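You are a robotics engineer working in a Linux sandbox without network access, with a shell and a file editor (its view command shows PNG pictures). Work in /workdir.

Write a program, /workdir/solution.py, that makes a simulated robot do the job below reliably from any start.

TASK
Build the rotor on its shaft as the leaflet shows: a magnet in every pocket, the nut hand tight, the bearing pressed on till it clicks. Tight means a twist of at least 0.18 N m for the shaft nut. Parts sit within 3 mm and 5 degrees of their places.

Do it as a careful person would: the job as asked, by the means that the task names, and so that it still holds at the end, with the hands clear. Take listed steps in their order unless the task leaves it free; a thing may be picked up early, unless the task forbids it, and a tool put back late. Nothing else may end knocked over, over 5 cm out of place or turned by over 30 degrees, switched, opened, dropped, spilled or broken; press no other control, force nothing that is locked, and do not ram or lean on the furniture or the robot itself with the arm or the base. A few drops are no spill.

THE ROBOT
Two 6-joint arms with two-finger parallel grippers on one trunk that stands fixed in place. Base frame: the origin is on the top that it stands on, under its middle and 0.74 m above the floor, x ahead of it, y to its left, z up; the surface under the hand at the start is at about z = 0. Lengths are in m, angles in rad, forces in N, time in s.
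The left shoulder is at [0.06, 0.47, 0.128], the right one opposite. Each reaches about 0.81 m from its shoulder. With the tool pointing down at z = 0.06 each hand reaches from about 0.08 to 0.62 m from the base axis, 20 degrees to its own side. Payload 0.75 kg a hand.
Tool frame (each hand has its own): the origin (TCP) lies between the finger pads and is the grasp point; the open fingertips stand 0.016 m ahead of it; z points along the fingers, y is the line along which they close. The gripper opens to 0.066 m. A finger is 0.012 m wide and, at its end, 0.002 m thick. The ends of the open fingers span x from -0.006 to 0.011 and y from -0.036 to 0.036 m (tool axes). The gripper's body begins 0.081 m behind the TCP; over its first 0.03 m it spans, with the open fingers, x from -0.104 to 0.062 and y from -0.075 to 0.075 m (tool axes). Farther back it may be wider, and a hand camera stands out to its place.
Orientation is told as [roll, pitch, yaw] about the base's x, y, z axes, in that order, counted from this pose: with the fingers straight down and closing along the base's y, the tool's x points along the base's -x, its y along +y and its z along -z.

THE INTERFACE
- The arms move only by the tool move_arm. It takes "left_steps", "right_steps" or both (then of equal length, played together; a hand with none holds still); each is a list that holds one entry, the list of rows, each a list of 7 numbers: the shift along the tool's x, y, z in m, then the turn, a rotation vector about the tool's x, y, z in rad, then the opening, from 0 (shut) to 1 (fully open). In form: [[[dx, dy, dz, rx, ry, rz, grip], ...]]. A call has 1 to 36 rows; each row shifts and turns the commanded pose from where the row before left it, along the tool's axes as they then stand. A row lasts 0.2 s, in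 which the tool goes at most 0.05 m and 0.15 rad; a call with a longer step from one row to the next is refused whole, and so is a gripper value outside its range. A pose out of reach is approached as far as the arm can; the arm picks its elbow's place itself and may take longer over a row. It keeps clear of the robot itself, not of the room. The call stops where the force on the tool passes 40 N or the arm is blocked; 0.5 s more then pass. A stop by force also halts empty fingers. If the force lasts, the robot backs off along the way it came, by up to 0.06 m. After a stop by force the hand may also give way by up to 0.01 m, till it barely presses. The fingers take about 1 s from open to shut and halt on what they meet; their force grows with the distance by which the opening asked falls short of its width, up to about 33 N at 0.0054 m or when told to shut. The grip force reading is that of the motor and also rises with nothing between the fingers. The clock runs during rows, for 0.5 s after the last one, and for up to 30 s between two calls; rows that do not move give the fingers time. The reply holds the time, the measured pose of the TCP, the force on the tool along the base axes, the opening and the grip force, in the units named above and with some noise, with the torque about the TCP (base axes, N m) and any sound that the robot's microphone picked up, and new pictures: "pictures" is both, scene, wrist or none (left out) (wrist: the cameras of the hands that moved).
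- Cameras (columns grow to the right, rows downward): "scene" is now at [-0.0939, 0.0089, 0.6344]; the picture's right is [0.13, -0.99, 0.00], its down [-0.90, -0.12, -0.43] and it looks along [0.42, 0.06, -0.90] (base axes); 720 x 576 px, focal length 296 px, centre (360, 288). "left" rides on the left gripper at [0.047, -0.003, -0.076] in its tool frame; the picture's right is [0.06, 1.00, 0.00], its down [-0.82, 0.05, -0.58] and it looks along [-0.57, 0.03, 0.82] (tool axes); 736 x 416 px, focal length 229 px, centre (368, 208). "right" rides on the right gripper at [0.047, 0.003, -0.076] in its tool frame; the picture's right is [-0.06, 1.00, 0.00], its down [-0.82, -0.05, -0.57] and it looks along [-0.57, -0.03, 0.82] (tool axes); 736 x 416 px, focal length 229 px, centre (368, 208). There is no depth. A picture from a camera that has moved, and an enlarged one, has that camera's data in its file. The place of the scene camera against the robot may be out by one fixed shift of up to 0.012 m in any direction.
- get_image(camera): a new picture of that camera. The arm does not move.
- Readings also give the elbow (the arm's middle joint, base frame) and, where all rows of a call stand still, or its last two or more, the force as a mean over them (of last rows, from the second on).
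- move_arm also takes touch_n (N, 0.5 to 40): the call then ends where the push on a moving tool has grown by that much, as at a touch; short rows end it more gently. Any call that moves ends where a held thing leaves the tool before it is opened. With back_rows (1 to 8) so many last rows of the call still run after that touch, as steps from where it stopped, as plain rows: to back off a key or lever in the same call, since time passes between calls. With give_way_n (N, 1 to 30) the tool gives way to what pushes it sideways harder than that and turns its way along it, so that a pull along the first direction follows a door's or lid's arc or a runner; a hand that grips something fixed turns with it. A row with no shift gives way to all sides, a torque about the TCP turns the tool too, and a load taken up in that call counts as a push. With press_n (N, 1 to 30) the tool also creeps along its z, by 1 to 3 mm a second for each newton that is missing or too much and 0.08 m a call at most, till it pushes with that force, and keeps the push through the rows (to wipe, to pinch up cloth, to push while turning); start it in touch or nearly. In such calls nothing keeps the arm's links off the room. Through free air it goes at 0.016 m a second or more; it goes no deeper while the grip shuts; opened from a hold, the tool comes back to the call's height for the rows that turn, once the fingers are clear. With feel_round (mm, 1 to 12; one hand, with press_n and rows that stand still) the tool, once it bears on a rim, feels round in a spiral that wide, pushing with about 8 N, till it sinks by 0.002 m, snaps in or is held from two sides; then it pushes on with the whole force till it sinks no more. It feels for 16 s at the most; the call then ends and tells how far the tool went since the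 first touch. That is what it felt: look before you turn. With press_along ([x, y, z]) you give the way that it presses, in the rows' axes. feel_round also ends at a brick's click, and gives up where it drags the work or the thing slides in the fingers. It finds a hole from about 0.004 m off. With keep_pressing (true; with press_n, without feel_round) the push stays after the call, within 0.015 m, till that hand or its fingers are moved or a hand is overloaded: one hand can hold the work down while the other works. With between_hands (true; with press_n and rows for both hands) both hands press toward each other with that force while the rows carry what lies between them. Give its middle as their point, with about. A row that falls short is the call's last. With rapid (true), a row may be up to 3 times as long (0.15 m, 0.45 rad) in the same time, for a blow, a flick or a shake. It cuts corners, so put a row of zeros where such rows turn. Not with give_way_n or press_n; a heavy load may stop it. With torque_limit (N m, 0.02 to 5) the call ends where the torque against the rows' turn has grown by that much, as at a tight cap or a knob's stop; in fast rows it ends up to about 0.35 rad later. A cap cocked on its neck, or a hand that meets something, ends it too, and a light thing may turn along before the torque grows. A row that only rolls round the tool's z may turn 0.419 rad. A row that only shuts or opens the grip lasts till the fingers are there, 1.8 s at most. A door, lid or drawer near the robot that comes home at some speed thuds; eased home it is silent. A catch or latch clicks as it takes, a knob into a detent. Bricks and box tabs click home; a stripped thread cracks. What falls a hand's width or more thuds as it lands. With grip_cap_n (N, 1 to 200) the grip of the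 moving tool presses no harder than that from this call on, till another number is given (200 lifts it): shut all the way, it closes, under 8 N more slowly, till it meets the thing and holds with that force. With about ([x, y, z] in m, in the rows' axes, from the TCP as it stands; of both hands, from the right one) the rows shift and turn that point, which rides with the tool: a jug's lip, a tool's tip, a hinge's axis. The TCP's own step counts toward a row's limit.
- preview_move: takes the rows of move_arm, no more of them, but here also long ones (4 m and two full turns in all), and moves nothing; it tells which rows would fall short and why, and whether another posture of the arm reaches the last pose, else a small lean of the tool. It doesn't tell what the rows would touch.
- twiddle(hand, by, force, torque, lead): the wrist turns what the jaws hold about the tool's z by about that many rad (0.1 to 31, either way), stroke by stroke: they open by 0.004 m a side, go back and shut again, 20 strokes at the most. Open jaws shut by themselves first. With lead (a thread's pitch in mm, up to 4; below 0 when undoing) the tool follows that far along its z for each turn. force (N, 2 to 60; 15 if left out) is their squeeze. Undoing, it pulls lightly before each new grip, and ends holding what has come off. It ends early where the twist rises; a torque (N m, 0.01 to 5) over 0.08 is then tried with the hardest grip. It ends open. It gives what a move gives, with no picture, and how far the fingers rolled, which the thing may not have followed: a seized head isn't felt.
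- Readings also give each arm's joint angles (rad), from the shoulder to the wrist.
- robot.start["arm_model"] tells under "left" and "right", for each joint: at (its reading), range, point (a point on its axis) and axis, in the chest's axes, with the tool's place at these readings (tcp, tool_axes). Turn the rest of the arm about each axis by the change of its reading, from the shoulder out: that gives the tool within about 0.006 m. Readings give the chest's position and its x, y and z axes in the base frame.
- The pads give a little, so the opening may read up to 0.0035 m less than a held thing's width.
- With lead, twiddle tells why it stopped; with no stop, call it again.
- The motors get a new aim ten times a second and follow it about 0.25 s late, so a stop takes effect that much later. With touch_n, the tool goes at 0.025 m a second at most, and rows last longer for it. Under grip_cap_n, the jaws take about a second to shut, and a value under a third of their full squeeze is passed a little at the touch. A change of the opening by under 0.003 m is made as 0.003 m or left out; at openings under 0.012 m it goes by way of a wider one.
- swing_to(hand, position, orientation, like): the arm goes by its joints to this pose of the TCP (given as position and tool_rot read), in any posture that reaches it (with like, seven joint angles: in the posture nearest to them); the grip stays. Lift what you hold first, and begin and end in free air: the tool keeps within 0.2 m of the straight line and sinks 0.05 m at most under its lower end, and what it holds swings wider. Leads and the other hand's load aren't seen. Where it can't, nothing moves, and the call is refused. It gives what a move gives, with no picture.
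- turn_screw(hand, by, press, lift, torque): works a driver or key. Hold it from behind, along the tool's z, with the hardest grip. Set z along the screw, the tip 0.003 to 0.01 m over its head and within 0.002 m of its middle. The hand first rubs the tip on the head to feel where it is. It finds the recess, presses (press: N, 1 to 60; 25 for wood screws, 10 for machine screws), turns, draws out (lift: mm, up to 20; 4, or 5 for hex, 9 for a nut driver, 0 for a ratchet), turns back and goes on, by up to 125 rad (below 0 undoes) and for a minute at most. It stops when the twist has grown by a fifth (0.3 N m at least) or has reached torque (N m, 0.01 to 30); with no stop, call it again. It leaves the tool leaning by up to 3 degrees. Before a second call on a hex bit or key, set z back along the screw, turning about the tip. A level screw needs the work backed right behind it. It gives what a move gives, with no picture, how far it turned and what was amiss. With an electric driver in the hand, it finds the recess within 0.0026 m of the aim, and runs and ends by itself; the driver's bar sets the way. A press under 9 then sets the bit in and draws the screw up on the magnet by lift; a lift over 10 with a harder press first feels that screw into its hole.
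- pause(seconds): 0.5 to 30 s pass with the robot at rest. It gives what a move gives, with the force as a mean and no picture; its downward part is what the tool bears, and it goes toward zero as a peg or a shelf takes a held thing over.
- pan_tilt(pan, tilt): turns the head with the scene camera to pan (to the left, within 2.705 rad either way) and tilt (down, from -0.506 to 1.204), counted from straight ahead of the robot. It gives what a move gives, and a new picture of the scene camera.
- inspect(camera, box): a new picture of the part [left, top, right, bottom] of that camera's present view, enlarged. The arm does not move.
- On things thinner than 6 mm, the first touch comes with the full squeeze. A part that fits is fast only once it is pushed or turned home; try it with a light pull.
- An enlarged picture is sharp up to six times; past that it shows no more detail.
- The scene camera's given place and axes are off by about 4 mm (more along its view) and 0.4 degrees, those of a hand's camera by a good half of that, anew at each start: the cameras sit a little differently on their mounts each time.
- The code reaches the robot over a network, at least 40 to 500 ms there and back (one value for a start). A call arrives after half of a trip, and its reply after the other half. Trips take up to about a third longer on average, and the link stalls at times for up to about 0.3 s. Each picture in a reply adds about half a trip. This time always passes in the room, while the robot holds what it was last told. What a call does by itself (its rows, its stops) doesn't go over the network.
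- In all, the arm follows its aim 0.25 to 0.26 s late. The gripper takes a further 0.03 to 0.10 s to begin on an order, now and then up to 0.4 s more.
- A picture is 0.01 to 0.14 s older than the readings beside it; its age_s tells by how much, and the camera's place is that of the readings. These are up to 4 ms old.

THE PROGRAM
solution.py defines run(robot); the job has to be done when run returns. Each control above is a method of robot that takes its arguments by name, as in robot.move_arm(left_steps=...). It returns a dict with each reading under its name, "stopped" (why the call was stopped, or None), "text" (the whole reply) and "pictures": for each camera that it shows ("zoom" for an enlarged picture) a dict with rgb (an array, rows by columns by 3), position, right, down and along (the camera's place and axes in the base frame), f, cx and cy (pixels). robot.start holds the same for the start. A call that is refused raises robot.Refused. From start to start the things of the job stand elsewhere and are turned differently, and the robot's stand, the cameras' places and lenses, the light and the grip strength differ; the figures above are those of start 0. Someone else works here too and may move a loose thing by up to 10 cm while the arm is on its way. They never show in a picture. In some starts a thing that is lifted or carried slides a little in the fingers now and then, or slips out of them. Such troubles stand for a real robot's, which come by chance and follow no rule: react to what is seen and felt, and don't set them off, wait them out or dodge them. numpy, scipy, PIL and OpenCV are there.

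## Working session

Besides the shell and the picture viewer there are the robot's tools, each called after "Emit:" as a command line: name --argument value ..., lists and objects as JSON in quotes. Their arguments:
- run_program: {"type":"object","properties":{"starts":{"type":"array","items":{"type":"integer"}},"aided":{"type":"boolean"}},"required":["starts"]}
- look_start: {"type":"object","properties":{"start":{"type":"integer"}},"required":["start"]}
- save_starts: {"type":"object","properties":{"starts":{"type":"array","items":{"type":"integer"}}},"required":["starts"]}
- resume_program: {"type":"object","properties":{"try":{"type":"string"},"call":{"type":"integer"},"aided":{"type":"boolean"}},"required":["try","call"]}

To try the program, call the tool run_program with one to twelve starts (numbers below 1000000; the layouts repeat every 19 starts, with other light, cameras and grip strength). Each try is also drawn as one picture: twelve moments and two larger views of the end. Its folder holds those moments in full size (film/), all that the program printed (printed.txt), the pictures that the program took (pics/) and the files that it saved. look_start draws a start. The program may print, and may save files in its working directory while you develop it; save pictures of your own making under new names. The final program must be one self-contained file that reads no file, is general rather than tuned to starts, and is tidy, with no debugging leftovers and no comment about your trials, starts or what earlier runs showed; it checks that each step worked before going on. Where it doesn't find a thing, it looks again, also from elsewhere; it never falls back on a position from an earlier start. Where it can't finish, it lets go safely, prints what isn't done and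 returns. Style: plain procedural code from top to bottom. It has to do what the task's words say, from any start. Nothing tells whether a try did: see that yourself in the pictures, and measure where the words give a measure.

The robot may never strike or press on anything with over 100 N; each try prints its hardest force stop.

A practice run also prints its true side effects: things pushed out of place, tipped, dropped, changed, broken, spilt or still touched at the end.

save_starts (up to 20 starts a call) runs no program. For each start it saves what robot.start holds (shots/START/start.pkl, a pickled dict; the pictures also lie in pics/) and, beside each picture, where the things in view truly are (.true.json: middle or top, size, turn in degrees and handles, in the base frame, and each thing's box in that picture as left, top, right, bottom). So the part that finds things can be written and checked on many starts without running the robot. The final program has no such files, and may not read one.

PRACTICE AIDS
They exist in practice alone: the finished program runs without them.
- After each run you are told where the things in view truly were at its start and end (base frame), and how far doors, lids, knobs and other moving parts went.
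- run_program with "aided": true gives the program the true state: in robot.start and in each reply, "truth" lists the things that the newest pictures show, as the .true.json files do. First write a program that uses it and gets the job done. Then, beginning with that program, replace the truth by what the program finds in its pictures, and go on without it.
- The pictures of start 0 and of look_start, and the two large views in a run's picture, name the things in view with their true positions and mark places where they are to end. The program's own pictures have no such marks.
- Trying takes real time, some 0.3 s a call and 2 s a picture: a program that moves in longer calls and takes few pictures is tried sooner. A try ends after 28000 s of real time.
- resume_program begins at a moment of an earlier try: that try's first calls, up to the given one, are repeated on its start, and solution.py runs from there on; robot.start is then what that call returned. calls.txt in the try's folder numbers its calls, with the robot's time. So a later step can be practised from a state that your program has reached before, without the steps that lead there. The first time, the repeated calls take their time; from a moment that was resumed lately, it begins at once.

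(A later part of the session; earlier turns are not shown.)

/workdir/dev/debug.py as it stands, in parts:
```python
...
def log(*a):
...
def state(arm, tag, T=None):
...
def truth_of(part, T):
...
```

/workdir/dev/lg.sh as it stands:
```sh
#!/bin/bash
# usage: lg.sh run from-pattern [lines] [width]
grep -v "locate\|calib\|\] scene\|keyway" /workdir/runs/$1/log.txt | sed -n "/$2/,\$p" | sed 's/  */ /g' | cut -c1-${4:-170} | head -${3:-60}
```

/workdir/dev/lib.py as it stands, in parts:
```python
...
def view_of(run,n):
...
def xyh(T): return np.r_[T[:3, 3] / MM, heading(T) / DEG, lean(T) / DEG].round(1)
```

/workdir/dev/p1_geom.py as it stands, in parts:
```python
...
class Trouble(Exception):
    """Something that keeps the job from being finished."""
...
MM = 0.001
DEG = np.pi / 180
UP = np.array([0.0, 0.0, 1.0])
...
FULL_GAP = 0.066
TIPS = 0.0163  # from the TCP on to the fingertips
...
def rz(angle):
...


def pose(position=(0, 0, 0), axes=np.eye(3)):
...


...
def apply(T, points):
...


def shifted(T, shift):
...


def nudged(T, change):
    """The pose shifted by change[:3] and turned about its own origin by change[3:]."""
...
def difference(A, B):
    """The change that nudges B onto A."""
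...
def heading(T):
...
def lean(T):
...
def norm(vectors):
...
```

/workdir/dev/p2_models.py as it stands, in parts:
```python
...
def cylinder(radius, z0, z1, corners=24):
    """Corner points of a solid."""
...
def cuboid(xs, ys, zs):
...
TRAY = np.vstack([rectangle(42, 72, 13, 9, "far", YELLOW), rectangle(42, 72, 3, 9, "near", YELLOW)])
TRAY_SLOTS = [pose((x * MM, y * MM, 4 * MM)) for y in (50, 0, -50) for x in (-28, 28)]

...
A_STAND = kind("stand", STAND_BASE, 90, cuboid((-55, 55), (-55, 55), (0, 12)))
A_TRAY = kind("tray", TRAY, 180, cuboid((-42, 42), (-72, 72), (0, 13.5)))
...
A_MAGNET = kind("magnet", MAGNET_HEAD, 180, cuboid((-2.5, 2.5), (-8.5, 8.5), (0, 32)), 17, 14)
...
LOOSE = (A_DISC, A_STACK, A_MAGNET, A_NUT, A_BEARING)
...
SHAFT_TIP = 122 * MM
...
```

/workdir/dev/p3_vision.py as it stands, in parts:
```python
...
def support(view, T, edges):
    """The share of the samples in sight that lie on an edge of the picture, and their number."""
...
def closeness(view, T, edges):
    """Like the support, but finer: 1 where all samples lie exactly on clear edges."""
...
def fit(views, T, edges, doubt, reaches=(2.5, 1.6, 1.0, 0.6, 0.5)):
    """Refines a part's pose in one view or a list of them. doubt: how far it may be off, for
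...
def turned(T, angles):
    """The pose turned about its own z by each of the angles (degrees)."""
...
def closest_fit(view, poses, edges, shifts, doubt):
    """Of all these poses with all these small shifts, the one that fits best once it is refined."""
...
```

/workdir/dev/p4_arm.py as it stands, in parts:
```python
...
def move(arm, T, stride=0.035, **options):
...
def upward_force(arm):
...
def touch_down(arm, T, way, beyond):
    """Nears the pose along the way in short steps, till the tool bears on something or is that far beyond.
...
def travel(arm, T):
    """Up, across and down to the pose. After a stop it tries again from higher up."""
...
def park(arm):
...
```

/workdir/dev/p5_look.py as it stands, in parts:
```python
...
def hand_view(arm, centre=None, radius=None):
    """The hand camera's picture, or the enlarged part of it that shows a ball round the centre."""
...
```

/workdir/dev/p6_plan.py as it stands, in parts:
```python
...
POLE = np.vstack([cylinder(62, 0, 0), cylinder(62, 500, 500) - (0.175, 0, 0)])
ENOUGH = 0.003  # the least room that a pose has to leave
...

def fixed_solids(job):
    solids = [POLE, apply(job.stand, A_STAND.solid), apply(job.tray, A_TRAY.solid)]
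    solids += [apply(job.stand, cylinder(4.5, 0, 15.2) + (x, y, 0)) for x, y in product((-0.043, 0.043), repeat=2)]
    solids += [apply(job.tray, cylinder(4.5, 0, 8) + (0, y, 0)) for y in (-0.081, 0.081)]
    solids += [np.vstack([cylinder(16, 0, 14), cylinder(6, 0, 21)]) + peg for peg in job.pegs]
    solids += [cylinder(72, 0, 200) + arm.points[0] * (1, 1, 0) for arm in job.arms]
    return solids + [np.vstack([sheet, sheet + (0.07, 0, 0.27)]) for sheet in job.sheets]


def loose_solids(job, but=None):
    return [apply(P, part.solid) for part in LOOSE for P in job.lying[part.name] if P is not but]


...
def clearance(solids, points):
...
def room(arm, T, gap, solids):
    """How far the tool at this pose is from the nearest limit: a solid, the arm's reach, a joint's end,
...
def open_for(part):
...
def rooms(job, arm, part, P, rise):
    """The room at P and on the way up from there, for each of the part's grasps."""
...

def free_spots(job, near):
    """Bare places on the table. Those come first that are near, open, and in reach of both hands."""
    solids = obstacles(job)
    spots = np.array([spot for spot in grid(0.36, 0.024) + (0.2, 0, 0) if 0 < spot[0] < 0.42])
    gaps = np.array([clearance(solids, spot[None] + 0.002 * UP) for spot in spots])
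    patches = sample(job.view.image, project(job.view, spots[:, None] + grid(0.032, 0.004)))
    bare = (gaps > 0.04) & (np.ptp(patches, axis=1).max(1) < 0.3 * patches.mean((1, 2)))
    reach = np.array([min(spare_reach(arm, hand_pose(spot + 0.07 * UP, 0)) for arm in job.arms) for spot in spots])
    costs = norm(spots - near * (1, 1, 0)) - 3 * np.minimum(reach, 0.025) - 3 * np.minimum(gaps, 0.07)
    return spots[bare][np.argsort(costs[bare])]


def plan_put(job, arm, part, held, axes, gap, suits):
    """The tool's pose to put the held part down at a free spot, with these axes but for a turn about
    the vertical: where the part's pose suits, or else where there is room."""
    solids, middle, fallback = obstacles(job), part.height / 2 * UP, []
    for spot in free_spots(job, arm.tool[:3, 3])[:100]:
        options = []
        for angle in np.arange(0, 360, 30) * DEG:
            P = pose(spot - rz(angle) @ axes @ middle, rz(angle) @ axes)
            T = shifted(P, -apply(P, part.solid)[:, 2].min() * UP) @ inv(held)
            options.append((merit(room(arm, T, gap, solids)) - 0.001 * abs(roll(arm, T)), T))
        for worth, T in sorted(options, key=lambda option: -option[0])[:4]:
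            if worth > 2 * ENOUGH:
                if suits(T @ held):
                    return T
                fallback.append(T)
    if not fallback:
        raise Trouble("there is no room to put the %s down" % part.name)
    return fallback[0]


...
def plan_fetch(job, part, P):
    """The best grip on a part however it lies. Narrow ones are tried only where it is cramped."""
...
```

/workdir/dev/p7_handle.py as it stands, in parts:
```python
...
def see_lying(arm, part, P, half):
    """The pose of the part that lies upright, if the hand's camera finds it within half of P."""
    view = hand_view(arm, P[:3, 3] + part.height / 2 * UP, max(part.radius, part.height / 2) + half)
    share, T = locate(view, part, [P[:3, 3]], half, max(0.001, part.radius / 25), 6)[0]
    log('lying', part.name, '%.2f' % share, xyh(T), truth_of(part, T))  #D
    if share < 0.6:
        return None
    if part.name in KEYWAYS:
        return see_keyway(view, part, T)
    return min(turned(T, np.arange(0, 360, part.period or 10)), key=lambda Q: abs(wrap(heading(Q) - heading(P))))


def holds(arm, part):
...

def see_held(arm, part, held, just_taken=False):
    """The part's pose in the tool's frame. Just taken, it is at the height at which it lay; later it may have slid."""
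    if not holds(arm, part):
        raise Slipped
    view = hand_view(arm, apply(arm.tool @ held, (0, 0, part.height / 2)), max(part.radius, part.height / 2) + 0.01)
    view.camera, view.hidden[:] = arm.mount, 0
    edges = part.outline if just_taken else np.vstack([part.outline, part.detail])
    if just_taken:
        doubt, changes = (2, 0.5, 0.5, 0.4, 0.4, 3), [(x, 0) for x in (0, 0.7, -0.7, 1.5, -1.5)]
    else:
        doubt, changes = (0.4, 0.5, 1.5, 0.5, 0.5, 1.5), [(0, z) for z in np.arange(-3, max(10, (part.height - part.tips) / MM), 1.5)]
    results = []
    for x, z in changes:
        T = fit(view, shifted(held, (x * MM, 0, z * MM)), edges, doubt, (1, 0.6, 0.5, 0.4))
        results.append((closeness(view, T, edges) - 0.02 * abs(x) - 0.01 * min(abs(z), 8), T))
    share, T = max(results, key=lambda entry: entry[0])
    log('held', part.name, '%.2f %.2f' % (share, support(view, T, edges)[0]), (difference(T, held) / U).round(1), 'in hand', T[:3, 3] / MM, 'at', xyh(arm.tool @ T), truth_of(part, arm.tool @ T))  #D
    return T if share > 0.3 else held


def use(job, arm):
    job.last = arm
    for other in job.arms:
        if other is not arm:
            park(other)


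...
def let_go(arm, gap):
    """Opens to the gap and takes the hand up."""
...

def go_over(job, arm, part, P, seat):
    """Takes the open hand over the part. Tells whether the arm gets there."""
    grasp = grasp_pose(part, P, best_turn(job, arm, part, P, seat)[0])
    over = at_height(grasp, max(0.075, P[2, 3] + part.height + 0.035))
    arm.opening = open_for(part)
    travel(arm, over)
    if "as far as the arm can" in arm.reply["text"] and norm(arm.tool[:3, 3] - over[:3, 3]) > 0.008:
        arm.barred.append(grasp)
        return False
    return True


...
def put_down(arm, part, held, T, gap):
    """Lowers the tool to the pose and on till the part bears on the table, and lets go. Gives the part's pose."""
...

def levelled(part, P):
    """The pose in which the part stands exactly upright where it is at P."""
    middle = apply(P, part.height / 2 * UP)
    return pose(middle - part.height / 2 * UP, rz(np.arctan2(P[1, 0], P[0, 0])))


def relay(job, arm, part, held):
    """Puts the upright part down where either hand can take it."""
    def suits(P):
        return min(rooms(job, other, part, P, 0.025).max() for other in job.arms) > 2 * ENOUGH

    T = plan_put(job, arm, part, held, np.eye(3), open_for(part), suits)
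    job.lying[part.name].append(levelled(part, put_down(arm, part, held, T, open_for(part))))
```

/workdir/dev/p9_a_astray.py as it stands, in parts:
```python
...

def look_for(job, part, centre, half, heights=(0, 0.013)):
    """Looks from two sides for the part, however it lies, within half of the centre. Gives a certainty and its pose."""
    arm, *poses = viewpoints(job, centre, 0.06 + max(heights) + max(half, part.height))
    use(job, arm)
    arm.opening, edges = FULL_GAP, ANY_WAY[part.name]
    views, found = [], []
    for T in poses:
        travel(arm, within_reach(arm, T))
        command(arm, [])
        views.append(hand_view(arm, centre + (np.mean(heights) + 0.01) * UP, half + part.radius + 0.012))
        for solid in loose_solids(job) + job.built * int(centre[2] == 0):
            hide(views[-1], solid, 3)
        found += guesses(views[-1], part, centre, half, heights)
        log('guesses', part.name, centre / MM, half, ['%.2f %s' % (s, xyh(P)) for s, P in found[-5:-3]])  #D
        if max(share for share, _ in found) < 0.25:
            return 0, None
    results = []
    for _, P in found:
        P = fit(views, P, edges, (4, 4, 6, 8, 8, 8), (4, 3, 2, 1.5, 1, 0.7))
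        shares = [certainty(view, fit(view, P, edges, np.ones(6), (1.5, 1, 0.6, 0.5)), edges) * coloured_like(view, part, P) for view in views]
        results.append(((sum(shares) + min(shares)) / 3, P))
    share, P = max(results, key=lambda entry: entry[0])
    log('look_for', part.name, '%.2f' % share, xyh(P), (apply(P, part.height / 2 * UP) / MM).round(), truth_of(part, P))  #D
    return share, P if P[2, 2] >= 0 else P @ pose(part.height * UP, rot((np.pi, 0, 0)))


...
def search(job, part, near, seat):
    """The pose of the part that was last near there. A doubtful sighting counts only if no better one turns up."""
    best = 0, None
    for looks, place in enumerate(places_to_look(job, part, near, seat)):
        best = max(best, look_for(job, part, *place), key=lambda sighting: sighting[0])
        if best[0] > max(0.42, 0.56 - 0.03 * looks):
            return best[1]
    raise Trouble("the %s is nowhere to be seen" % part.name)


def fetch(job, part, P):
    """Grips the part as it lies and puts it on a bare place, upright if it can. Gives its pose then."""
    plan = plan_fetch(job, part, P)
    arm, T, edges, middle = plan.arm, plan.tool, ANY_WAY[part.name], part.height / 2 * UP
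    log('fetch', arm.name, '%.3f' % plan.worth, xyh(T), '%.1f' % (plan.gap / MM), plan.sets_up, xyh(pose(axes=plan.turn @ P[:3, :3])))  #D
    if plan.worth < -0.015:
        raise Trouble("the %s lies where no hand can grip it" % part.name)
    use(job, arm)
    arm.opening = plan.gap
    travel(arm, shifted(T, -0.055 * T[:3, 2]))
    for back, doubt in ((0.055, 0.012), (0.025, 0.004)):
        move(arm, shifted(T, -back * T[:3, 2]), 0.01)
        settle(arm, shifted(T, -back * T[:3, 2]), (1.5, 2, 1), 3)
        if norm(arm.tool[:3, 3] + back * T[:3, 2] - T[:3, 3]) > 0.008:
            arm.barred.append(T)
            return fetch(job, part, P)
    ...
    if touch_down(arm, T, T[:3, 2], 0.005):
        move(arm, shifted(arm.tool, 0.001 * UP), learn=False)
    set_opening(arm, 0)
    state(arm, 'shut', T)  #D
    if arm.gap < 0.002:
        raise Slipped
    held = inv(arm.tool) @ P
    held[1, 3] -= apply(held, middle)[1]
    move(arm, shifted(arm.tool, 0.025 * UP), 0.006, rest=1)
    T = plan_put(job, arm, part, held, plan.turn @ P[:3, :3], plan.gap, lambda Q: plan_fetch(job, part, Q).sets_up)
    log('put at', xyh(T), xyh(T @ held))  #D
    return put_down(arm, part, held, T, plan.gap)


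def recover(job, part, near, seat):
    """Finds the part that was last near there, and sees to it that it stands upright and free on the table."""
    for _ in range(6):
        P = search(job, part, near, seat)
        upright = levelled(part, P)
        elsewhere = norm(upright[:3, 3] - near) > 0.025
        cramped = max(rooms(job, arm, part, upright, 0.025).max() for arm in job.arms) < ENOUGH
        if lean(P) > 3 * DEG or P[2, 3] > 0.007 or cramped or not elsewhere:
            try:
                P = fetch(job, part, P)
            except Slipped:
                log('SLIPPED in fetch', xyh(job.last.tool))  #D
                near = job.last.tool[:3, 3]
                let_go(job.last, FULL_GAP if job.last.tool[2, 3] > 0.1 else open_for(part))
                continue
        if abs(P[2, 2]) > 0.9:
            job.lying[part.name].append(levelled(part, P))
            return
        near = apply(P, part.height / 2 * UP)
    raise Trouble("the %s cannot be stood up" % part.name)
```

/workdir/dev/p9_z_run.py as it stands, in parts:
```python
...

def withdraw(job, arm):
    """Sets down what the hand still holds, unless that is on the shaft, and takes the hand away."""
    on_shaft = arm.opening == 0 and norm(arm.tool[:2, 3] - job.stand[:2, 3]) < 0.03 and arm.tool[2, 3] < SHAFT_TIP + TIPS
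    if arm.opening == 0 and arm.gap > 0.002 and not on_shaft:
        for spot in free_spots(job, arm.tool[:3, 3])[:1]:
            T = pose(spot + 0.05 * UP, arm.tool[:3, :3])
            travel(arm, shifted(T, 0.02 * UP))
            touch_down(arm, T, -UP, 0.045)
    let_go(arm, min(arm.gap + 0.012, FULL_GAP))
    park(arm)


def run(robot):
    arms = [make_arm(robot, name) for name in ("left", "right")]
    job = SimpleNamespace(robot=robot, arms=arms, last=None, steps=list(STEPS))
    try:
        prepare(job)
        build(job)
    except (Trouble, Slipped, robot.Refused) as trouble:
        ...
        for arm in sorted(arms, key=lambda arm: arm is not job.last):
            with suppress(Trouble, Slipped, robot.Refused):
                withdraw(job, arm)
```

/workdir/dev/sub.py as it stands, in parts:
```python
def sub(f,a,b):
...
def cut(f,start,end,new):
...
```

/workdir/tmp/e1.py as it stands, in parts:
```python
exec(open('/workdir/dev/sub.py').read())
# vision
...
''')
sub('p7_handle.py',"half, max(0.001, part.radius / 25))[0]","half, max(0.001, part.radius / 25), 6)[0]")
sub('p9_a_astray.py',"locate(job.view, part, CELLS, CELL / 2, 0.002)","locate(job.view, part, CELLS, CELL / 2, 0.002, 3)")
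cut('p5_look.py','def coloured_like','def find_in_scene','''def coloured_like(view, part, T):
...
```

```bash
cd /workdir; cat > tmp/e2.py <<'EOF'
exec(open('/workdir/dev/sub.py').read())
cut('p7_handle.py','def see_held','def use(','''def see_held(arm, part, held, just_taken=False):
    """The part's pose in the tool's frame. Just taken, it is at the height at which it lay; later it may have slid."""
    if not holds(arm, part):
        raise Slipped
    view = hand_view(arm, apply(arm.tool @ held, (0, 0, part.height / 2)), max(part.radius, part.height / 2) + 0.01)
    view.camera, view.hidden[:] = arm.mount, 0
    edges = part.outline if just_taken else np.vstack([part.outline, part.detail])
    slides = np.arange(-3, max(10, (part.height - part.tips) / MM), 1.5)
    if just_taken:
        doubt, changes = (2, 0.5, 0.5, 0.4, 0.4, 3), [(x, 0) for x in (0, 0.7, -0.7, 1.5, -1.5)]
    else:
        doubt, changes = (0.4, 0.5, 1.5, 0.5, 0.5, 1.5), [(0, z) for z in slides]
    results = []
    for x, z in changes:
        T = fit(view, shifted(held, (x * MM, 0, z * MM)), edges, doubt, (1, 0.6, 0.5, 0.4))
        results.append((closeness(view, T, edges) - 0.02 * abs(x) - 0.01 * min(abs(z), 8), T))
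    if not just_taken and max(share for share, _ in results) < 0.55:
        T = closest_fit(view, turned(held, range(-9, 10, 3)), edges, cuboid(np.arange(-5, 6), [0], slides), (1, 0.5, 1.5, 1, 3, 3))
        results.append((closeness(view, T, edges) - 0.15, T))
    share, T = max(results, key=lambda entry: entry[0])
    log('held', part.name, '%.2f %.2f' % (share, support(view, T, edges)[0]), (difference(T, held) / U).round(1), 'in hand', T[:3, 3] / MM, 'at', xyh(arm.tool @ T), truth_of(part, arm.tool @ T))  #D
    return T if share > 0.3 else held


''')
cut('p7_handle.py','def relay(',None,'''def relay(job, arm, part, held):
    """Puts the upright part down where either hand can take it."""
    T = plan_put(job, arm, part, held, np.eye(3), open_for(part))
    job.lying[part.name].append(levelled(part, put_down(arm, part, held, T, open_for(part))))


''')
cut('p7_handle.py','def levelled(','def relay(','')
cut('p6_plan.py','def fixed_solids','def loose_solids','''def fixtures(job):
    """The low things that are screwed to the table: the stand's base, the tray, the pegs' bar."""
    screw = cylinder(4.5, 0, 8)
    solids = [apply(job.stand, A_STAND.solid), apply(job.tray, A_TRAY.solid), apply(job.tray, TRAY_PLATE)]
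    solids += [apply(job.stand, screw + (x, y, 0.0072)) for x, y in product((-0.043, 0.043), repeat=2)]
    solids += [apply(job.tray, screw + (0, y, 0)) for y in (-0.081, 0.081)]
    solids += [np.vstack([cylinder(16, 0, 14), cylinder(6, 0, 21)]) + peg for peg in job.pegs]
    if len(job.pegs) == 2:
        x, y, _ = job.pegs[1] - job.pegs[0]
        solids += [np.vstack([PEG_FOOT @ rz(np.arctan2(y, x)).T + peg for peg in job.pegs]), screw + np.mean(job.pegs, 0)]
    return solids


def fixed_solids(job):
    bases = [cylinder(72, 0, 200) + arm.points[0] * (1, 1, 0) for arm in job.arms]
    return [POLE, *bases, *fixtures(job), *(np.vstack([sheet, sheet + (0.07, 0, 0.27)]) for sheet in job.sheets)]


''')
sub('p2_models.py',"TRAY_SLOTS =","TRAY_PLATE = cuboid((-44, 44), (-90, 90), (0, 3))\nPEG_FOOT = cuboid((-28, 28), (-16, 16), (0, 3))\nTRAY_SLOTS =")
sub('p6_plan.py','def free_spots(','''def levelled(part, P):
    """The pose in which the part stands exactly upright where it is at P."""
    middle = apply(P, part.height / 2 * UP)
    return pose(middle - part.height / 2 * UP, rz(np.arctan2(P[1, 0], P[0, 0])))


def is_handy(job, part, P):
    """Whether either hand could take the part at P or, if it isn't upright, one of them could set it up."""
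    if abs(P[2, 2]) < 0.9:
        return plan_fetch(job, part, P).sets_up
    return min(rooms(job, arm, part, levelled(part, P), 0.025).max() for arm in job.arms) > 2 * ENOUGH


def free_spots(''')
sub('p6_plan.py','''def plan_put(job, arm, part, held, axes, gap, suits):
    """The tool's pose to put the held part down at a free spot, with these axes but for a turn about
    the vertical: where the part's pose suits, or else where there is room."""''','''def plan_put(job, arm, part, held, axes, gap):
    """The tool's pose to put the held part down at a free spot, with these axes but for a turn about
    the vertical: where it is handy, or else where there is room."""''')
sub('p6_plan.py','if suits(T @ held):','if is_handy(job, part, T @ held):')
sub('p9_a_astray.py',"plan.gap, lambda Q: plan_fetch(job, part, Q).sets_up)","plan.gap)")
sub('p9_a_astray.py','def look_for(','''def is_possible(job, part, P):
    """A magnet can't lie within the table or a fixture, and nothing counts that has been ruled out."""
    middle = apply(P, part.height / 2 * UP)
    sunk = -min(middle[2], clearance([ConvexHull(solid - 0.05 * UP * (solid[:, 2:] == 0)).equations for solid in fixtures(job)], middle[None]))
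    return (part is not A_MAGNET or sunk < 0.001) and all(norm(middle - place) > 0.008 for place in job.ruled_out)


def look_for(''')
sub('p9_a_astray.py',"results.append(((sum(shares) + min(shares)) / 3, P))","results.append(((sum(shares) + min(shares)) / 3 * is_possible(job, part, P), P))")
sub('p9_a_astray.py','''raise Trouble("the %s is nowhere to be seen" % part.name)''','''raise Trouble("the %s is not to be seen where a hand can get it" % part.name)''')
sub('p9_a_astray.py','''    """Grips the part as it lies and puts it on a bare place, upright if it can. Gives its pose then."""''','''    """Grips the part as it lies and puts it on a bare place, upright if it can.
    Gives its pose then, or None if no hand can grip it or it doesn't lift."""''')
sub('p9_a_astray.py','''        raise Trouble("the %s lies where no hand can grip it" % part.name)
''','''        return None
''')
sub('p9_a_astray.py','''    move(arm, shifted(arm.tool, 0.025 * UP), 0.006, rest=1)
''','''    if not lifts(arm):
        let_go(arm, plan.gap)
        return None
''')
sub('p7_handle.py','def go_over(','''def lifts(arm):
    """Takes up what has just been gripped, unless a light pull shows that it is fast."""
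    start = arm.tool
    for rise in (0.005, 0.009):
        move(arm, shifted(start, rise * UP), learn=False, rest=3)
        state(arm, 'lift', shifted(start, rise * UP))  #D
        if upward_force(arm) < -10 and arm.tool[2, 3] < start[2, 3] + rise / 2:
            return False
    move(arm, shifted(start, 0.025 * UP), 0.006, rest=1)
    return True


def go_over(''')
cut('p9_a_astray.py','def recover(',None,'''def recover(job, part, near, seat):
    """Finds the part that was last near there, and sees to it that it stands upright and free on the table."""
    job.ruled_out = []
    for _ in range(8):
        P = seen = search(job, part, near, seat)
        upright = levelled(part, P)
        elsewhere = norm(upright[:3, 3] - near) > 0.025
        cramped = max(rooms(job, arm, part, upright, 0.025).max() for arm in job.arms) < ENOUGH
        try:
            if lean(P) > 3 * DEG or P[2, 3] > 0.007 or cramped or not elsewhere:
                P = fetch(job, part, P)
        except Slipped:
            log('SLIPPED in fetch', xyh(job.last.tool))  #D
            near = job.last.tool[:3, 3]
            let_go(job.last, FULL_GAP if job.last.tool[2, 3] > 0.1 else open_for(part))
            continue
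        if P is None:
            job.ruled_out.append(apply(seen, part.height / 2 * UP))
        elif abs(P[2, 2]) < 0.9:
            near = apply(P, part.height / 2 * UP)
        else:
            job.lying[part.name].append(levelled(part, P))
            return
    raise Trouble("the %s cannot be stood up" % part.name)


''')
cut('p9_z_run.py','def withdraw(','def run(','''def set_down(job, arm):
    """Lowers what the hand still holds onto a bare place, unless it is on the shaft."""
    on_shaft = norm(arm.tool[:2, 3] - job.stand[:2, 3]) < 0.03 and arm.tool[2, 3] < SHAFT_TIP + TIPS
    for spot in [] if on_shaft else free_spots(job, arm.tool[:3, 3])[:1]:
        T = pose(spot + 0.05 * UP, arm.tool[:3, :3])
        travel(arm, shifted(T, 0.02 * UP))
        touch_down(arm, T, -UP, 0.045)


def withdraw(job, arm):
    """Lets go as gently as may be and takes the hand away."""
    failures = Trouble, Slipped, job.robot.Refused
    if arm.opening == 0 and arm.gap > 0.002:
        with suppress(*failures):
            set_down(job, arm)
    with suppress(*failures):
        let_go(arm, min(arm.gap + 0.012, FULL_GAP))
        park(arm)


''')
sub('p9_z_run.py','''            with suppress(Trouble, Slipped, robot.Refused):
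                withdraw(job, arm)''','''            withdraw(job, arm)''')
EOF
python3 tmp/e2.py; dev/build.sh; tail -c 300 dev/p3_vision.py; cat > tmp/t26.py <<'EOF'
exec(open('/workdir/dev/lib.py').read())
import re
PARTS={p.name:p for p in LOOSE}
def nums(s): return np.array([float(x) for x in s.split()])
for run in sorted(glob.glob('runs/028_*')+glob.glob('runs/030_*')):
    L=open(run+'/log.txt').read(); run=run[5:]; prev=None
    for m in re.finditer(r'\[ *(\d+) +\d+s\] held (\w+) (\S+) (\S+) \[([^\]]*)\] in hand \[([^\]]*)\] at \[([^\]]*)\] TRUE \[([^\]]*)\] (\S+)( tilt \d+)?',L):
        n=int(m.group(1)); d=nums(m.group(5)); at=nums(m.group(7))
        if at[2]>50 and float(m.group(3))<0.55:
            part=PARTS[m.group(2)]; view,meta=view_of(run,n); view.camera=meta['arm']['mount']; view.hidden[:]=0; tool=meta['arm']['tool']
            T0=meta['items'][0][1]; held=nudged(T0,-d*U)
            edges=np.vstack([part.outline,part.detail]); slides = np.arange(-3, max(10, (part.height - part.tips) / MM), 1.5)
            T = closest_fit(view, turned(held, range(-9, 10, 3)), edges, cuboid(np.arange(-5, 6), [0], slides), (1, 0.5, 1.5, 1, 3, 3)); s=closeness(view,T,edges)
            print(run[4:],n,part.name,'old',m.group(3),d[[0,2,4,5]],'new %.2f'%s,'*' if s-0.15>float(m.group(3)) else ' ',(difference(T,held)/U)[[0,2,4,5]].round(1),'z %.0f h %.0f l %.1f'%(apply(tool@T,part.height/2*UP)[2]/MM,heading(tool@T)/DEG-90,lean(tool@T)/DEG),'T',m.group(8).split()[2],m.group(9),m.group(10) or '')
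EOF
python3 tmp/t26.py | sed 's/  */ /g'
```

```text
 poses with all these small shifts, the one that fits best once it is refined."""
    starts = best_places(view, poses, thinned(edges, 110), shifts, 0.0006, 10, 0.0021)
    return max((fit(view, T, edges, doubt, (1.3, 0.9, 0.6, 0.5, 0.4)) for T in starts), key=lambda T: closeness(view, T, edges))


start16 94 stack old 0.12 [-0.3 -2.8 0.1 -0.7] new 0.89 * [ 0.7 16.8 -0.3 0.6] z 139 h 89 l 0.8 T 140 -91.0 tilt 1
start2 117 disc old 0.53 [-0.3 0.2 -0.1 0. ] new 0.54 [-0.5 0.4 -0.4 0.1] z 140 h -270 l 0.5 T 142 -89.0 tilt 1
start2 207 stack old 0.40 [-0.5 1.5 0.4 2.7] new 0.86 * [-3.2 4. -1.1 3.1] z 149 h 87 l 1.4 T 150 -93.0 tilt 1
start16 50 disc old 0.31 [-0.6 -1.2 -0. -0.9] new 0.68 * [-2.8 1.2 0.5 -1.7] z 140 h -269 l 0.4 T 140 -89.0 tilt 1
start7 94 stack old 0.22 [-0. 15.1 0. -1.7] new 0.87 * [ 3.4 6.2 -1.4 0.8] z 150 h 89 l 1.6 T 151 -91.0 tilt 1
```

```bash
cd /workdir; for r in 030_start10 030_start11 030_start14 030_start15; do dev/lg.sh $r '===== stack' 22 150 | grep "glide\|shut\|held" | tail -8; done 2>/dev/null
```

```text
[101 179s] glide z 158.4 [ 0.1 -0.2 -4.9 0.5 0.1 -0. ] F [1.37, -6.16, -2.3] gap 53.5
[102 180s] glide z 158.0 [ 0. -0.1 -1.1 0.1 0. 0. ] F [1.4, -6.03, -2.43] gap 53.5
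[103 181s] glide z 153.9 [ 0.1 0.4 -0.9 0.1 0. 0. ] F [1.21, -6.36, -2.5] gap 53.5
[104 182s] glide z 148.0 [ 0.4 0. -1.1 0.1 -0.1 -0. ] F [0.38, -2.3, -3.24] gap 53.5
[105 184s] glide z 147.2 [ 0.4 -0.5 2.9 -0.2 -0.1 -0. ] F [0.8, -2.37, -2.68] gap 53.5
[106 185s] glide z 137.0 [ 0.7 0.1 -2.5 0. 0. 0. ] F [0.84, -2.61, -2.66] gap 53.5
[107 186s] glide z 135.0 [ 0.6 -0.1 0.4 0. 0. 0. ] F [0.64, -3.11, -2.66] gap 53.5
[108 188s] glide z 128.3 [ 0.5 0.4 -1.5 0.1 -0. 0.1] F [0.49, -3.5, -2.34] gap 53.5
[ 92 161s] glide z 156.3 [ 0.5 0.4 -1.3 0.1 0. -0. ] F [2.53, -5.67, -2.39] gap 53.3
[ 93 162s] glide z 150.1 [-0.9 0.4 -3.3 0.2 -0. -0.1] F [1.49, -4.06, -2.46] gap 53.3
[ 95 165s] glide z 151.7 [-0.3 -1. 1.2 -0.4 0.2 -0.1] F [1.42, -3.5, -2.36] gap 53.3
[ 96 166s] glide z 146.3 [ 1.4 0.9 0.2 0.2 -0.4 -0.1] F [1.6, -3.38, -2.77] gap 53.3
[ 97 167s] glide z 142.1 [ 0.3 0.6 0.5 0.1 -0.1 -0.1] F [1.24, -2.98, -2.73] gap 53.3
[ 98 169s] glide z 139.7 [ 0.1 -0.1 2.5 -0.3 0. -0. ] F [1.52, -2.82, -2.65] gap 53.3
[ 99 170s] glide z 136.3 [ 0.6 -0.7 3.4 -0.4 -0.1 -0. ] F [0.22, -0.45, -2.12] gap 53.3
[100 171s] glide z 127.9 [-0. 0.4 -0.5 -0.2 -0.1 -0.1] F [0.47, -1.3, -2.75] gap 53.3
[ 96 167s] held stack 0.92 0.99 [-0.5 0.2 0.1 0.1 -0. 0. ] in hand [ 2.77 0.16 26.73] at [ 263.7 129.7 -2.1 -109.9 0.3] TRUE [274 128 16] -19.0
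[101 175s] held stack 0.85 1.00 [-0.1 0. 0. -0.1 -0.1 -0.1] in hand [ 2.66 0.2 26.75] at [189.2 -46.7 130.3 179.6 1. ] TRUE [200 -50 147] -90.0 tilt 1
[102 177s] glide z 150.3 [-0.3 -0.4 -2.4 0.5 0.1 -0.2] F [1.86, -6.57, -2.29] gap 53.3
[104 179s] glide z 146.5 [-0.1 0.3 -0.1 -0. -0.1 0.1] F [2.05, -6.33, -2.52] gap 53.3
[105 181s] glide z 141.1 [-0.1 1.2 -0.8 0.4 -0.1 0. ] F [0.15, -0.84, -3.81] gap 53.3
[106 182s] glide z 135.4 [ 1.1 0.3 -1.8 0.1 0.1 0. ] F [1.27, -4.81, -2.67] gap 53.3
[107 183s] glide z 131.1 [ 1.3 -0. -1.4 -0.1 -0. -0. ] F [1.43, -4.72, -2.7] gap 53.3
[108 184s] glide z 126.2 [-0.7 -0. -1.5 0.2 -0. -0.2] F [1.49, -4.87, -2.52] gap 53.3
[104 178s] glide z 161.9 [-0.8 -0. -1.9 0.3 -0. 0.1] F [0.52, -1.6, -3.35] gap 53.6
[105 180s] glide z 160.6 [-0.5 -0.7 1.8 0. -0.1 0. ] F [0.92, -3.11, -2.01] gap 53.6
[106 181s] glide z 152.9 [ 1.4 0.1 -0.9 0. 0.1 0.3] F [1.15, -2.65, -2.2] gap 53.6
[108 184s] glide z 150.5 [ 0.1 -0.5 2.3 0. 0. 0.1] F [0.88, -1.65, -2.4] gap 53.6
[109 185s] glide z 141.5 [-0.5 0.7 -1.8 0.3 0.1 0.1] F [1.3, -2.37, -2.11] gap 53.6
[110 186s] glide z 136.0 [ 0. 0.5 -2.5 0.2 0. -0. ] F [1.21, -2.35, -2.23] gap 53.6
[111 188s] glide z 133.6 [-0.1 -0.5 0.1 -0.2 0.1 0.2] F [0.58, -2.32, -2.43] gap 53.6
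[112 189s] glide z 128.7 [ 0.3 0.9 -0.1 0.1 -0.1 0.1] F [0.7, -2.26, -2.13] gap 53.6
```

Emit:
run_program --starts '[9,16,21,6,13,19,20,22,24,26,28,30]' --aided true

```text
start 9: the program ran to its end; ended at 1032 s after 613 calls; force stops 0; side effects: none; picture: runs/031_start9/film.png
truly, at the start (base frame, m): lamination stack middle [0.207, 0.169, 0.016], turned 51.0 degrees; brass end disc middle [0.115, 0.092, 0.017], turned -120.0 degrees; brass end disc middle [0.115, 0.188, 0.017], turned -40.0 degrees; magnet blank middle [0.122, -0.19, 0.02], turned -90.0 degrees; magnet blank middle [0.122, -0.24, 0.02], turned -90.0 degrees; magnet blank middle [0.122, -0.29, 0.02], turned -90.0 degrees; magnet blank middle [0.178, -0.19, 0.02], turned -90.0 degrees; magnet blank middle [0.178, -0.24, 0.02], turned -90.0 degrees; magnet blank middle [0.178, -0.29, 0.02], turned -90.0 degrees; shaft nut middle [0.259, -0.305, 0.005], turned -159.0 degrees; rotor bearing middle [0.217, 0.019, 0.005], turned 178.0 degrees; rotor leaflet middle [0.412, -0.137, 0.133], turned -83.0 degrees
truly, at the end (base frame, m): lamination stack middle [0.15, -0.05, 0.066], turned -90.0 degrees; brass end disc middle [0.15, -0.05, 0.047], turned -91.0 degrees; brass end disc middle [0.15, -0.05, 0.085], turned -91.0 degrees; rotor bearing middle [0.15, -0.05, 0.104], turned 68.0 degrees; clipboard middle [0.415, 0.41, 0.009], turned -95.0 degrees; rotor leaflet middle [0.412, -0.137, 0.133], turned -83.0 degrees

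start 16: the program ran to its end; ended at 1018 s after 611 calls; force stops 0; side effects: none; picture: runs/031_start16/film.png
truly, at the start (base frame, m): lamination stack middle [0.018, 0.264, 0.016], turned 97.0 degrees; brass end disc middle [0.114, 0.144, 0.017], turned -116.0 degrees; brass end disc middle [0.115, 0.238, 0.017], turned -40.0 degrees; magnet blank middle [0.122, -0.14, 0.02], turned -90.0 degrees; magnet blank middle [0.122, -0.19, 0.02], turned -90.0 degrees; magnet blank middle [0.122, -0.24, 0.02], turned -90.0 degrees; magnet blank middle [0.178, -0.14, 0.02], turned -90.0 degrees; magnet blank middle [0.178, -0.19, 0.02], turned -90.0 degrees; magnet blank middle [0.178, -0.24, 0.02], turned -90.0 degrees; shaft nut middle [0.206, 0.067, 0.005], turned 176.0 degrees; rotor bearing middle [0.247, -0.266, 0.005], turned 11.0 degrees; clipboard middle [0.415, 0.46, 0.009], turned -95.0 degrees; rotor leaflet middle [0.458, 0.041, 0.133], turned -103.0 degrees
truly, at the end (base frame, m): lamination stack middle [0.15, 0.0, 0.066], turned -92.0 degrees; brass end disc middle [0.15, 0.0, 0.085], turned -87.0 degrees; rotor bearing middle [0.15, 0.0, 0.104], turned 61.0 degrees; clipboard middle [0.415, 0.46, 0.009], turned -95.0 degrees

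start 21: the program ran to its end; ended at 1128 s after 660 calls; force stops 0; side effects: none; picture: runs/031_start21/film.png
truly, at the start (base frame, m): lamination stack middle [0.249, 0.264, 0.016], turned 140.0 degrees; brass end disc middle [0.114, 0.24, 0.017], turned -127.0 degrees; brass end disc middle [0.115, 0.338, 0.017], turned -40.0 degrees; magnet blank middle [0.122, -0.04, 0.02], turned -90.0 degrees; magnet blank middle [0.122, -0.09, 0.02], turned -90.0 degrees; magnet blank middle [0.122, -0.14, 0.02], turned -90.0 degrees; magnet blank middle [0.178, -0.04, 0.02], turned -90.0 degrees; magnet blank middle [0.178, -0.09, 0.02], turned -90.0 degrees; magnet blank middle [0.178, -0.14, 0.02], turned -90.0 degrees; shaft nut middle [0.107, -0.213, 0.005], turned -80.0 degrees; rotor bearing middle [0.255, 0.038, 0.005], turned -30.0 degrees; rotor leaflet middle [0.43, 0.022, 0.133], turned -92.0 degrees; clipboard middle [0.415, 0.56, 0.009], turned -95.0 degrees
truly, at the end (base frame, m): lamination stack middle [0.15, 0.1, 0.066], turned -91.0 degrees; brass end disc middle [0.15, 0.1, 0.085], turned -91.0 degrees; rotor bearing middle [0.15, 0.1, 0.104], turned -166.0 degrees; clipboard middle [0.415, 0.56, 0.009], turned -95.0 degrees

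start 6: the program ran to its end; ended at 1096 s after 607 calls; force stops 0; side effects: none; picture: runs/031_start6/film.png
truly, at the start (base frame, m): lamination stack middle [0.322, 0.294, 0.016], turned 86.0 degrees; brass end disc middle [0.215, 0.192, 0.017], turned -120.0 degrees; brass end disc middle [0.215, 0.288, 0.017], turned -40.0 degrees; magnet blank middle [0.222, -0.09, 0.02], turned -90.0 degrees; magnet blank middle [0.222, -0.14, 0.02], turned -90.0 degrees; magnet blank middle [0.222, -0.19, 0.02], turned -90.0 degrees; magnet blank middle [0.278, -0.09, 0.02], turned -90.0 degrees; magnet blank middle [0.278, -0.14, 0.02], turned -90.0 degrees; magnet blank middle [0.278, -0.19, 0.02], turned -90.0 degrees; shaft nut middle [0.169, 0.038, 0.005], turned -69.0 degrees; rotor bearing middle [0.092, -0.017, 0.005], turned 52.0 degrees; rotor leaflet middle [0.513, -0.041, 0.133], turned -101.0 degrees
truly, at the end (base frame, m): lamination stack middle [0.25, 0.05, 0.066], turned -90.0 degrees; brass end disc middle [0.25, 0.05, 0.085], turned -90.0 degrees; brass end disc middle [0.25, 0.05, 0.047], turned -90.0 degrees; rotor bearing middle [0.25, 0.05, 0.104], turned -19.0 degrees; clipboard middle [0.515, 0.51, 0.009], turned -95.0 degrees

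start 13: the program ran to its end; ended at 973 s after 591 calls; force stops 0; side effects: none; picture: runs/031_start13/film.png
truly, at the start (base frame, m): lamination stack middle [0.206, 0.055, 0.016], turned 51.0 degrees; brass end disc middle [0.065, 0.092, 0.017], turned -120.0 degrees; brass end disc middle [0.065, 0.188, 0.017], turned -40.0 degrees; magnet blank middle [0.072, -0.19, 0.02], turned -90.0 degrees; magnet blank middle [0.072, -0.24, 0.02], turned -90.0 degrees; magnet blank middle [0.072, -0.29, 0.02], turned -90.0 degrees; magnet blank middle [0.128, -0.19, 0.02], turned -90.0 degrees; magnet blank middle [0.128, -0.24, 0.02], turned -90.0 degrees; magnet blank middle [0.128, -0.29, 0.02], turned -90.0 degrees; shaft nut middle [0.211, -0.283, 0.005], turned -143.0 degrees; rotor bearing middle [0.228, -0.351, 0.005], turned -149.0 degrees; clipboard middle [0.365, 0.41, 0.009], turned -95.0 degrees
truly, at the end (base frame, m): lamination stack middle [0.1, -0.05, 0.066], turned -91.0 degrees; brass end disc middle [0.1, -0.05, 0.085], turned -91.0 degrees; brass end disc middle [0.1, -0.05, 0.047], turned -90.0 degrees; rotor bearing middle [0.1, -0.05, 0.104], turned 162.0 degrees; clipboard middle [0.365, 0.41, 0.009], turned -95.0 degrees

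start 19: the program ran to its end; ended at 1696 s after 786 calls; force stops 11, the hardest at 61 N; side effects: none; picture: runs/031_start19/film.png
truly, at the start (base frame, m): lamination stack middle [0.351, 0.041, 0.016], turned 68.0 degrees; brass end disc middle [0.215, 0.142, 0.017], turned -120.0 degrees; brass end disc middle [0.215, 0.238, 0.017], turned -40.0 degrees; magnet blank middle [0.222, -0.14, 0.02], turned -90.0 degrees; magnet blank middle [0.222, -0.19, 0.02], turned -90.0 degrees; magnet blank middle [0.222, -0.24, 0.02], turned -90.0 degrees; magnet blank middle [0.278, -0.14, 0.02], turned -90.0 degrees; magnet blank middle [0.278, -0.19, 0.02], turned -90.0 degrees; magnet blank middle [0.278, -0.24, 0.02], turned -90.0 degrees; shaft nut middle [0.348, -0.096, 0.005], turned 174.0 degrees; rotor bearing middle [0.109, -0.245, 0.005], turned -10.0 degrees; rotor leaflet middle [0.521, 0.073, 0.133], turned -95.0 degrees
truly, at the end (base frame, m): lamination stack middle [0.25, 0.0, 0.066], turned -90.0 degrees; brass end disc middle [0.25, 0.0, 0.047], turned -89.0 degrees; brass end disc middle [0.215, 0.238, 0.017], turned -40.0 degrees; magnet blank middle [0.232, -0.01, 0.066], turned -60.0 degrees; magnet blank middle [0.268, -0.01, 0.066], turned 60.0 degrees; magnet blank middle [0.226, -0.187, 0.03], turned -153.0 degrees; magnet blank middle [0.268, 0.01, 0.066], turned -60.0 degrees; magnet blank middle [0.278, -0.24, 0.02], turned -90.0 degrees; shaft nut middle [0.348, -0.096, 0.005], turned 174.0 degrees; rotor bearing middle [0.109, -0.245, 0.005], turned -10.0 degrees; clipboard middle [0.515, 0.46, 0.009], turned -95.0 degrees
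Not done: magnet 5, magnet 6, second disc, nut, tightening the nut, bearing, pressing the bearing - something is in the right hand's way

start 20: the program ran to its end; ended at 2161 s after 1080 calls; force stops 0; side effects: none; picture: runs/031_start20/film.png
truly, at the start (base frame, m): lamination stack middle [0.375, -0.094, 0.016], turned 15.0 degrees; brass end disc middle [0.215, 0.142, 0.017], turned -120.0 degrees; brass end disc middle [0.215, 0.238, 0.017], turned -40.0 degrees; magnet blank middle [0.222, -0.14, 0.02], turned -90.0 degrees; magnet blank middle [0.222, -0.19, 0.02], turned -90.0 degrees; magnet blank middle [0.222, -0.24, 0.02], turned -90.0 degrees; magnet blank middle [0.278, -0.14, 0.02], turned -90.0 degrees; magnet blank middle [0.278, -0.19, 0.02], turned -90.0 degrees; magnet blank middle [0.278, -0.24, 0.02], turned -90.0 degrees; shaft nut middle [0.375, 0.137, 0.005], turned -79.0 degrees; rotor bearing middle [0.061, -0.094, 0.005], turned 24.0 degrees; rotor leaflet middle [0.525, -0.009, 0.133], turned -89.0 degrees
truly, at the end (base frame, m): lamination stack middle [0.25, 0.0, 0.066], turned -90.0 degrees; brass end disc middle [0.25, 0.0, 0.047], turned -90.0 degrees; brass end disc middle [0.25, 0.0, 0.085], turned -91.0 degrees; shaft nut middle [0.25, 0.0, 0.092], turned -14.0 degrees; rotor bearing middle [0.25, 0.0, 0.104], turned -122.0 degrees; clipboard middle [0.515, 0.46, 0.009], turned -95.0 degrees

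start 22: the program ran to its end; ended at 871 s after 527 calls; force stops 0; side effects: none; picture: runs/031_start22/film.png
truly, at the start (base frame, m): lamination stack middle [0.286, 0.175, 0.016], turned -36.0 degrees; brass end disc middle [0.165, 0.142, 0.017], turned -120.0 degrees; brass end disc middle [0.167, 0.238, 0.017], turned -44.0 degrees; magnet blank middle [0.172, -0.14, 0.02], turned -90.0 degrees; magnet blank middle [0.172, -0.19, 0.02], turned -90.0 degrees; magnet blank middle [0.172, -0.24, 0.02], turned -90.0 degrees; magnet blank middle [0.228, -0.14, 0.02], turned -90.0 degrees; magnet blank middle [0.228, -0.19, 0.02], turned -90.0 degrees; magnet blank middle [0.228, -0.24, 0.02], turned -90.0 degrees; shaft nut middle [0.36, -0.293, 0.005], turned -162.0 degrees; rotor bearing middle [0.319, 0.057, 0.005], turned -38.0 degrees; rotor leaflet middle [0.513, -0.037, 0.133], turned -87.0 degrees
truly, at the end (base frame, m): lamination stack middle [0.2, 0.0, 0.066], turned -92.0 degrees; brass end disc middle [0.2, 0.0, 0.085], turned -88.0 degrees; rotor bearing middle [0.2, 0.0, 0.104], turned -179.0 degrees; clipboard middle [0.465, 0.46, 0.009], turned -95.0 degrees

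start 24: the program ran to its end; ended at 1008 s after 601 calls; force stops 0; side effects: none; picture: runs/031_start24/film.png
truly, at the start (base frame, m): lamination stack middle [0.314, 0.156, 0.016], turned -104.0 degrees; brass end disc middle [0.215, 0.142, 0.017], turned -120.0 degrees; brass end disc middle [0.215, 0.238, 0.017], turned -40.0 degrees; magnet blank middle [0.222, -0.14, 0.02], turned -90.0 degrees; magnet blank middle [0.222, -0.19, 0.02], turned -90.0 degrees; magnet blank middle [0.222, -0.24, 0.02], turned -90.0 degrees; magnet blank middle [0.278, -0.14, 0.02], turned -90.0 degrees; magnet blank middle [0.278, -0.19, 0.02], turned -90.0 degrees; magnet blank middle [0.278, -0.24, 0.02], turned -90.0 degrees; shaft nut middle [0.377, -0.166, 0.005], turned -46.0 degrees; rotor bearing middle [0.111, -0.039, 0.005], turned -93.0 degrees; rotor leaflet middle [0.539, -0.092, 0.133], turned -91.0 degrees
truly, at the end (base frame, m): lamination stack middle [0.25, 0.0, 0.066], turned -92.0 degrees; brass end disc middle [0.25, 0.0, 0.085], turned -91.0 degrees; brass end disc middle [0.25, 0.0, 0.047], turned -91.0 degrees; rotor bearing middle [0.25, 0.0, 0.104], turned -123.0 degrees; clipboard middle [0.515, 0.46, 0.009], turned -95.0 degrees

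start 26: the program ran to its end; ended at 1155 s after 607 calls; force stops 0; side effects: none; picture: runs/031_start26/film.png
truly, at the start (base frame, m): lamination stack middle [0.298, 0.123, 0.016], turned 42.0 degrees; brass end disc middle [0.164, 0.194, 0.017], turned -117.0 degrees; brass end disc middle [0.167, 0.287, 0.017], turned -42.0 degrees; magnet blank middle [0.172, -0.09, 0.02], turned -90.0 degrees; magnet blank middle [0.172, -0.14, 0.02], turned -90.0 degrees; magnet blank middle [0.172, -0.19, 0.02], turned -90.0 degrees; magnet blank middle [0.228, -0.09, 0.02], turned -90.0 degrees; magnet blank middle [0.228, -0.14, 0.02], turned -90.0 degrees; magnet blank middle [0.228, -0.19, 0.02], turned -90.0 degrees; shaft nut middle [0.302, -0.104, 0.005], turned -170.0 degrees; rotor bearing middle [0.089, -0.001, 0.005], turned 179.0 degrees; rotor leaflet middle [0.486, 0.044, 0.133], turned -91.0 degrees
truly, at the end (base frame, m): lamination stack middle [0.2, 0.05, 0.066], turned -91.0 degrees; brass end disc middle [0.2, 0.05, 0.085], turned -93.0 degrees; brass end disc middle [0.2, 0.05, 0.047], turned -91.0 degrees; rotor bearing middle [0.2, 0.05, 0.104], turned 110.0 degrees; clipboard middle [0.465, 0.51, 0.009], turned -95.0 degrees

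start 28: the program ran to its end; ended at 1011 s after 525 calls; force stops 0; side effects: none; picture: runs/031_start28/film.png
truly, at the start (base frame, m): lamination stack middle [0.207, 0.169, 0.016], turned 51.0 degrees; brass end disc middle [0.115, 0.092, 0.017], turned -120.0 degrees; brass end disc middle [0.115, 0.188, 0.017], turned -40.0 degrees; magnet blank middle [0.122, -0.19, 0.02], turned -90.0 degrees; magnet blank middle [0.122, -0.24, 0.02], turned -90.0 degrees; magnet blank middle [0.122, -0.29, 0.02], turned -90.0 degrees; magnet blank middle [0.178, -0.19, 0.02], turned -90.0 degrees; magnet blank middle [0.178, -0.24, 0.02], turned -90.0 degrees; magnet blank middle [0.178, -0.29, 0.02], turned -90.0 degrees; shaft nut middle [0.259, -0.305, 0.005], turned -159.0 degrees; rotor bearing middle [0.217, 0.019, 0.005], turned 178.0 degrees; rotor leaflet middle [0.412, -0.137, 0.133], turned -83.0 degrees; clipboard middle [0.415, 0.41, 0.009], turned -95.0 degrees
truly, at the end (base frame, m): lamination stack middle [0.15, -0.05, 0.066], turned -90.0 degrees; brass end disc middle [0.128, 0.047, 0.005], turned -110.0 degrees; brass end disc middle [0.15, -0.05, 0.047], turned -91.0 degrees; magnet blank middle [0.132, -0.06, 0.066], turned -59.0 degrees; magnet blank middle [0.132, -0.04, 0.066], turned -120.0 degrees; magnet blank middle [0.15, -0.071, 0.066], turned 0.0 degrees; magnet blank middle [0.168, -0.039, 0.066], turned -60.0 degrees; magnet blank middle [0.15, -0.029, 0.066], turned -180.0 degrees; rotor bearing middle [0.15, -0.05, 0.104], turned 77.0 degrees; clipboard middle [0.415, 0.41, 0.009], turned -95.0 degrees; rotor leaflet middle [0.412, -0.137, 0.133], turned -83.0 degrees

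start 30: the program ran to its end; ended at 2636 s after 1173 calls; force stops 8, the hardest at 50 N; side effects: none; picture: runs/031_start30/film.png
truly, at the start (base frame, m): lamination stack middle [0.322, 0.173, 0.016], turned 25.0 degrees; brass end disc middle [0.213, 0.141, 0.017], turned -123.0 degrees; brass end disc middle [0.215, 0.238, 0.017], turned -40.0 degrees; magnet blank middle [0.222, -0.14, 0.02], turned -90.0 degrees; magnet blank middle [0.222, -0.19, 0.02], turned -90.0 degrees; magnet blank middle [0.222, -0.24, 0.02], turned -90.0 degrees; magnet blank middle [0.278, -0.14, 0.02], turned -90.0 degrees; magnet blank middle [0.278, -0.19, 0.02], turned -90.0 degrees; magnet blank middle [0.278, -0.24, 0.02], turned -90.0 degrees; shaft nut middle [0.412, -0.149, 0.005], turned 109.0 degrees; rotor bearing middle [0.058, -0.182, 0.005], turned 168.0 degrees; rotor leaflet middle [0.558, 0.004, 0.133], turned -89.0 degrees
truly, at the end (base frame, m): lamination stack middle [0.25, 0.0, 0.066], turned -90.0 degrees; brass end disc middle [0.213, 0.141, 0.017], turned -123.0 degrees; brass end disc middle [0.25, 0.0, 0.047], turned -88.0 degrees; magnet blank middle [0.074, -0.087, 0.016], turned -60.0 degrees; magnet blank middle [0.222, -0.24, 0.02], turned -90.0 degrees; magnet blank middle [0.278, -0.24, 0.02], turned -90.0 degrees; shaft nut middle [0.412, -0.149, 0.005], turned 109.0 degrees; rotor bearing middle [0.058, -0.182, 0.005], turned 168.0 degrees; clipboard middle [0.515, 0.46, 0.009], turned -95.0 degrees
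Not done: magnet 4, magnet 5, magnet 6, second disc, nut, tightening the nut, bearing, pressing the bearing - the magnet cannot be stood up
```

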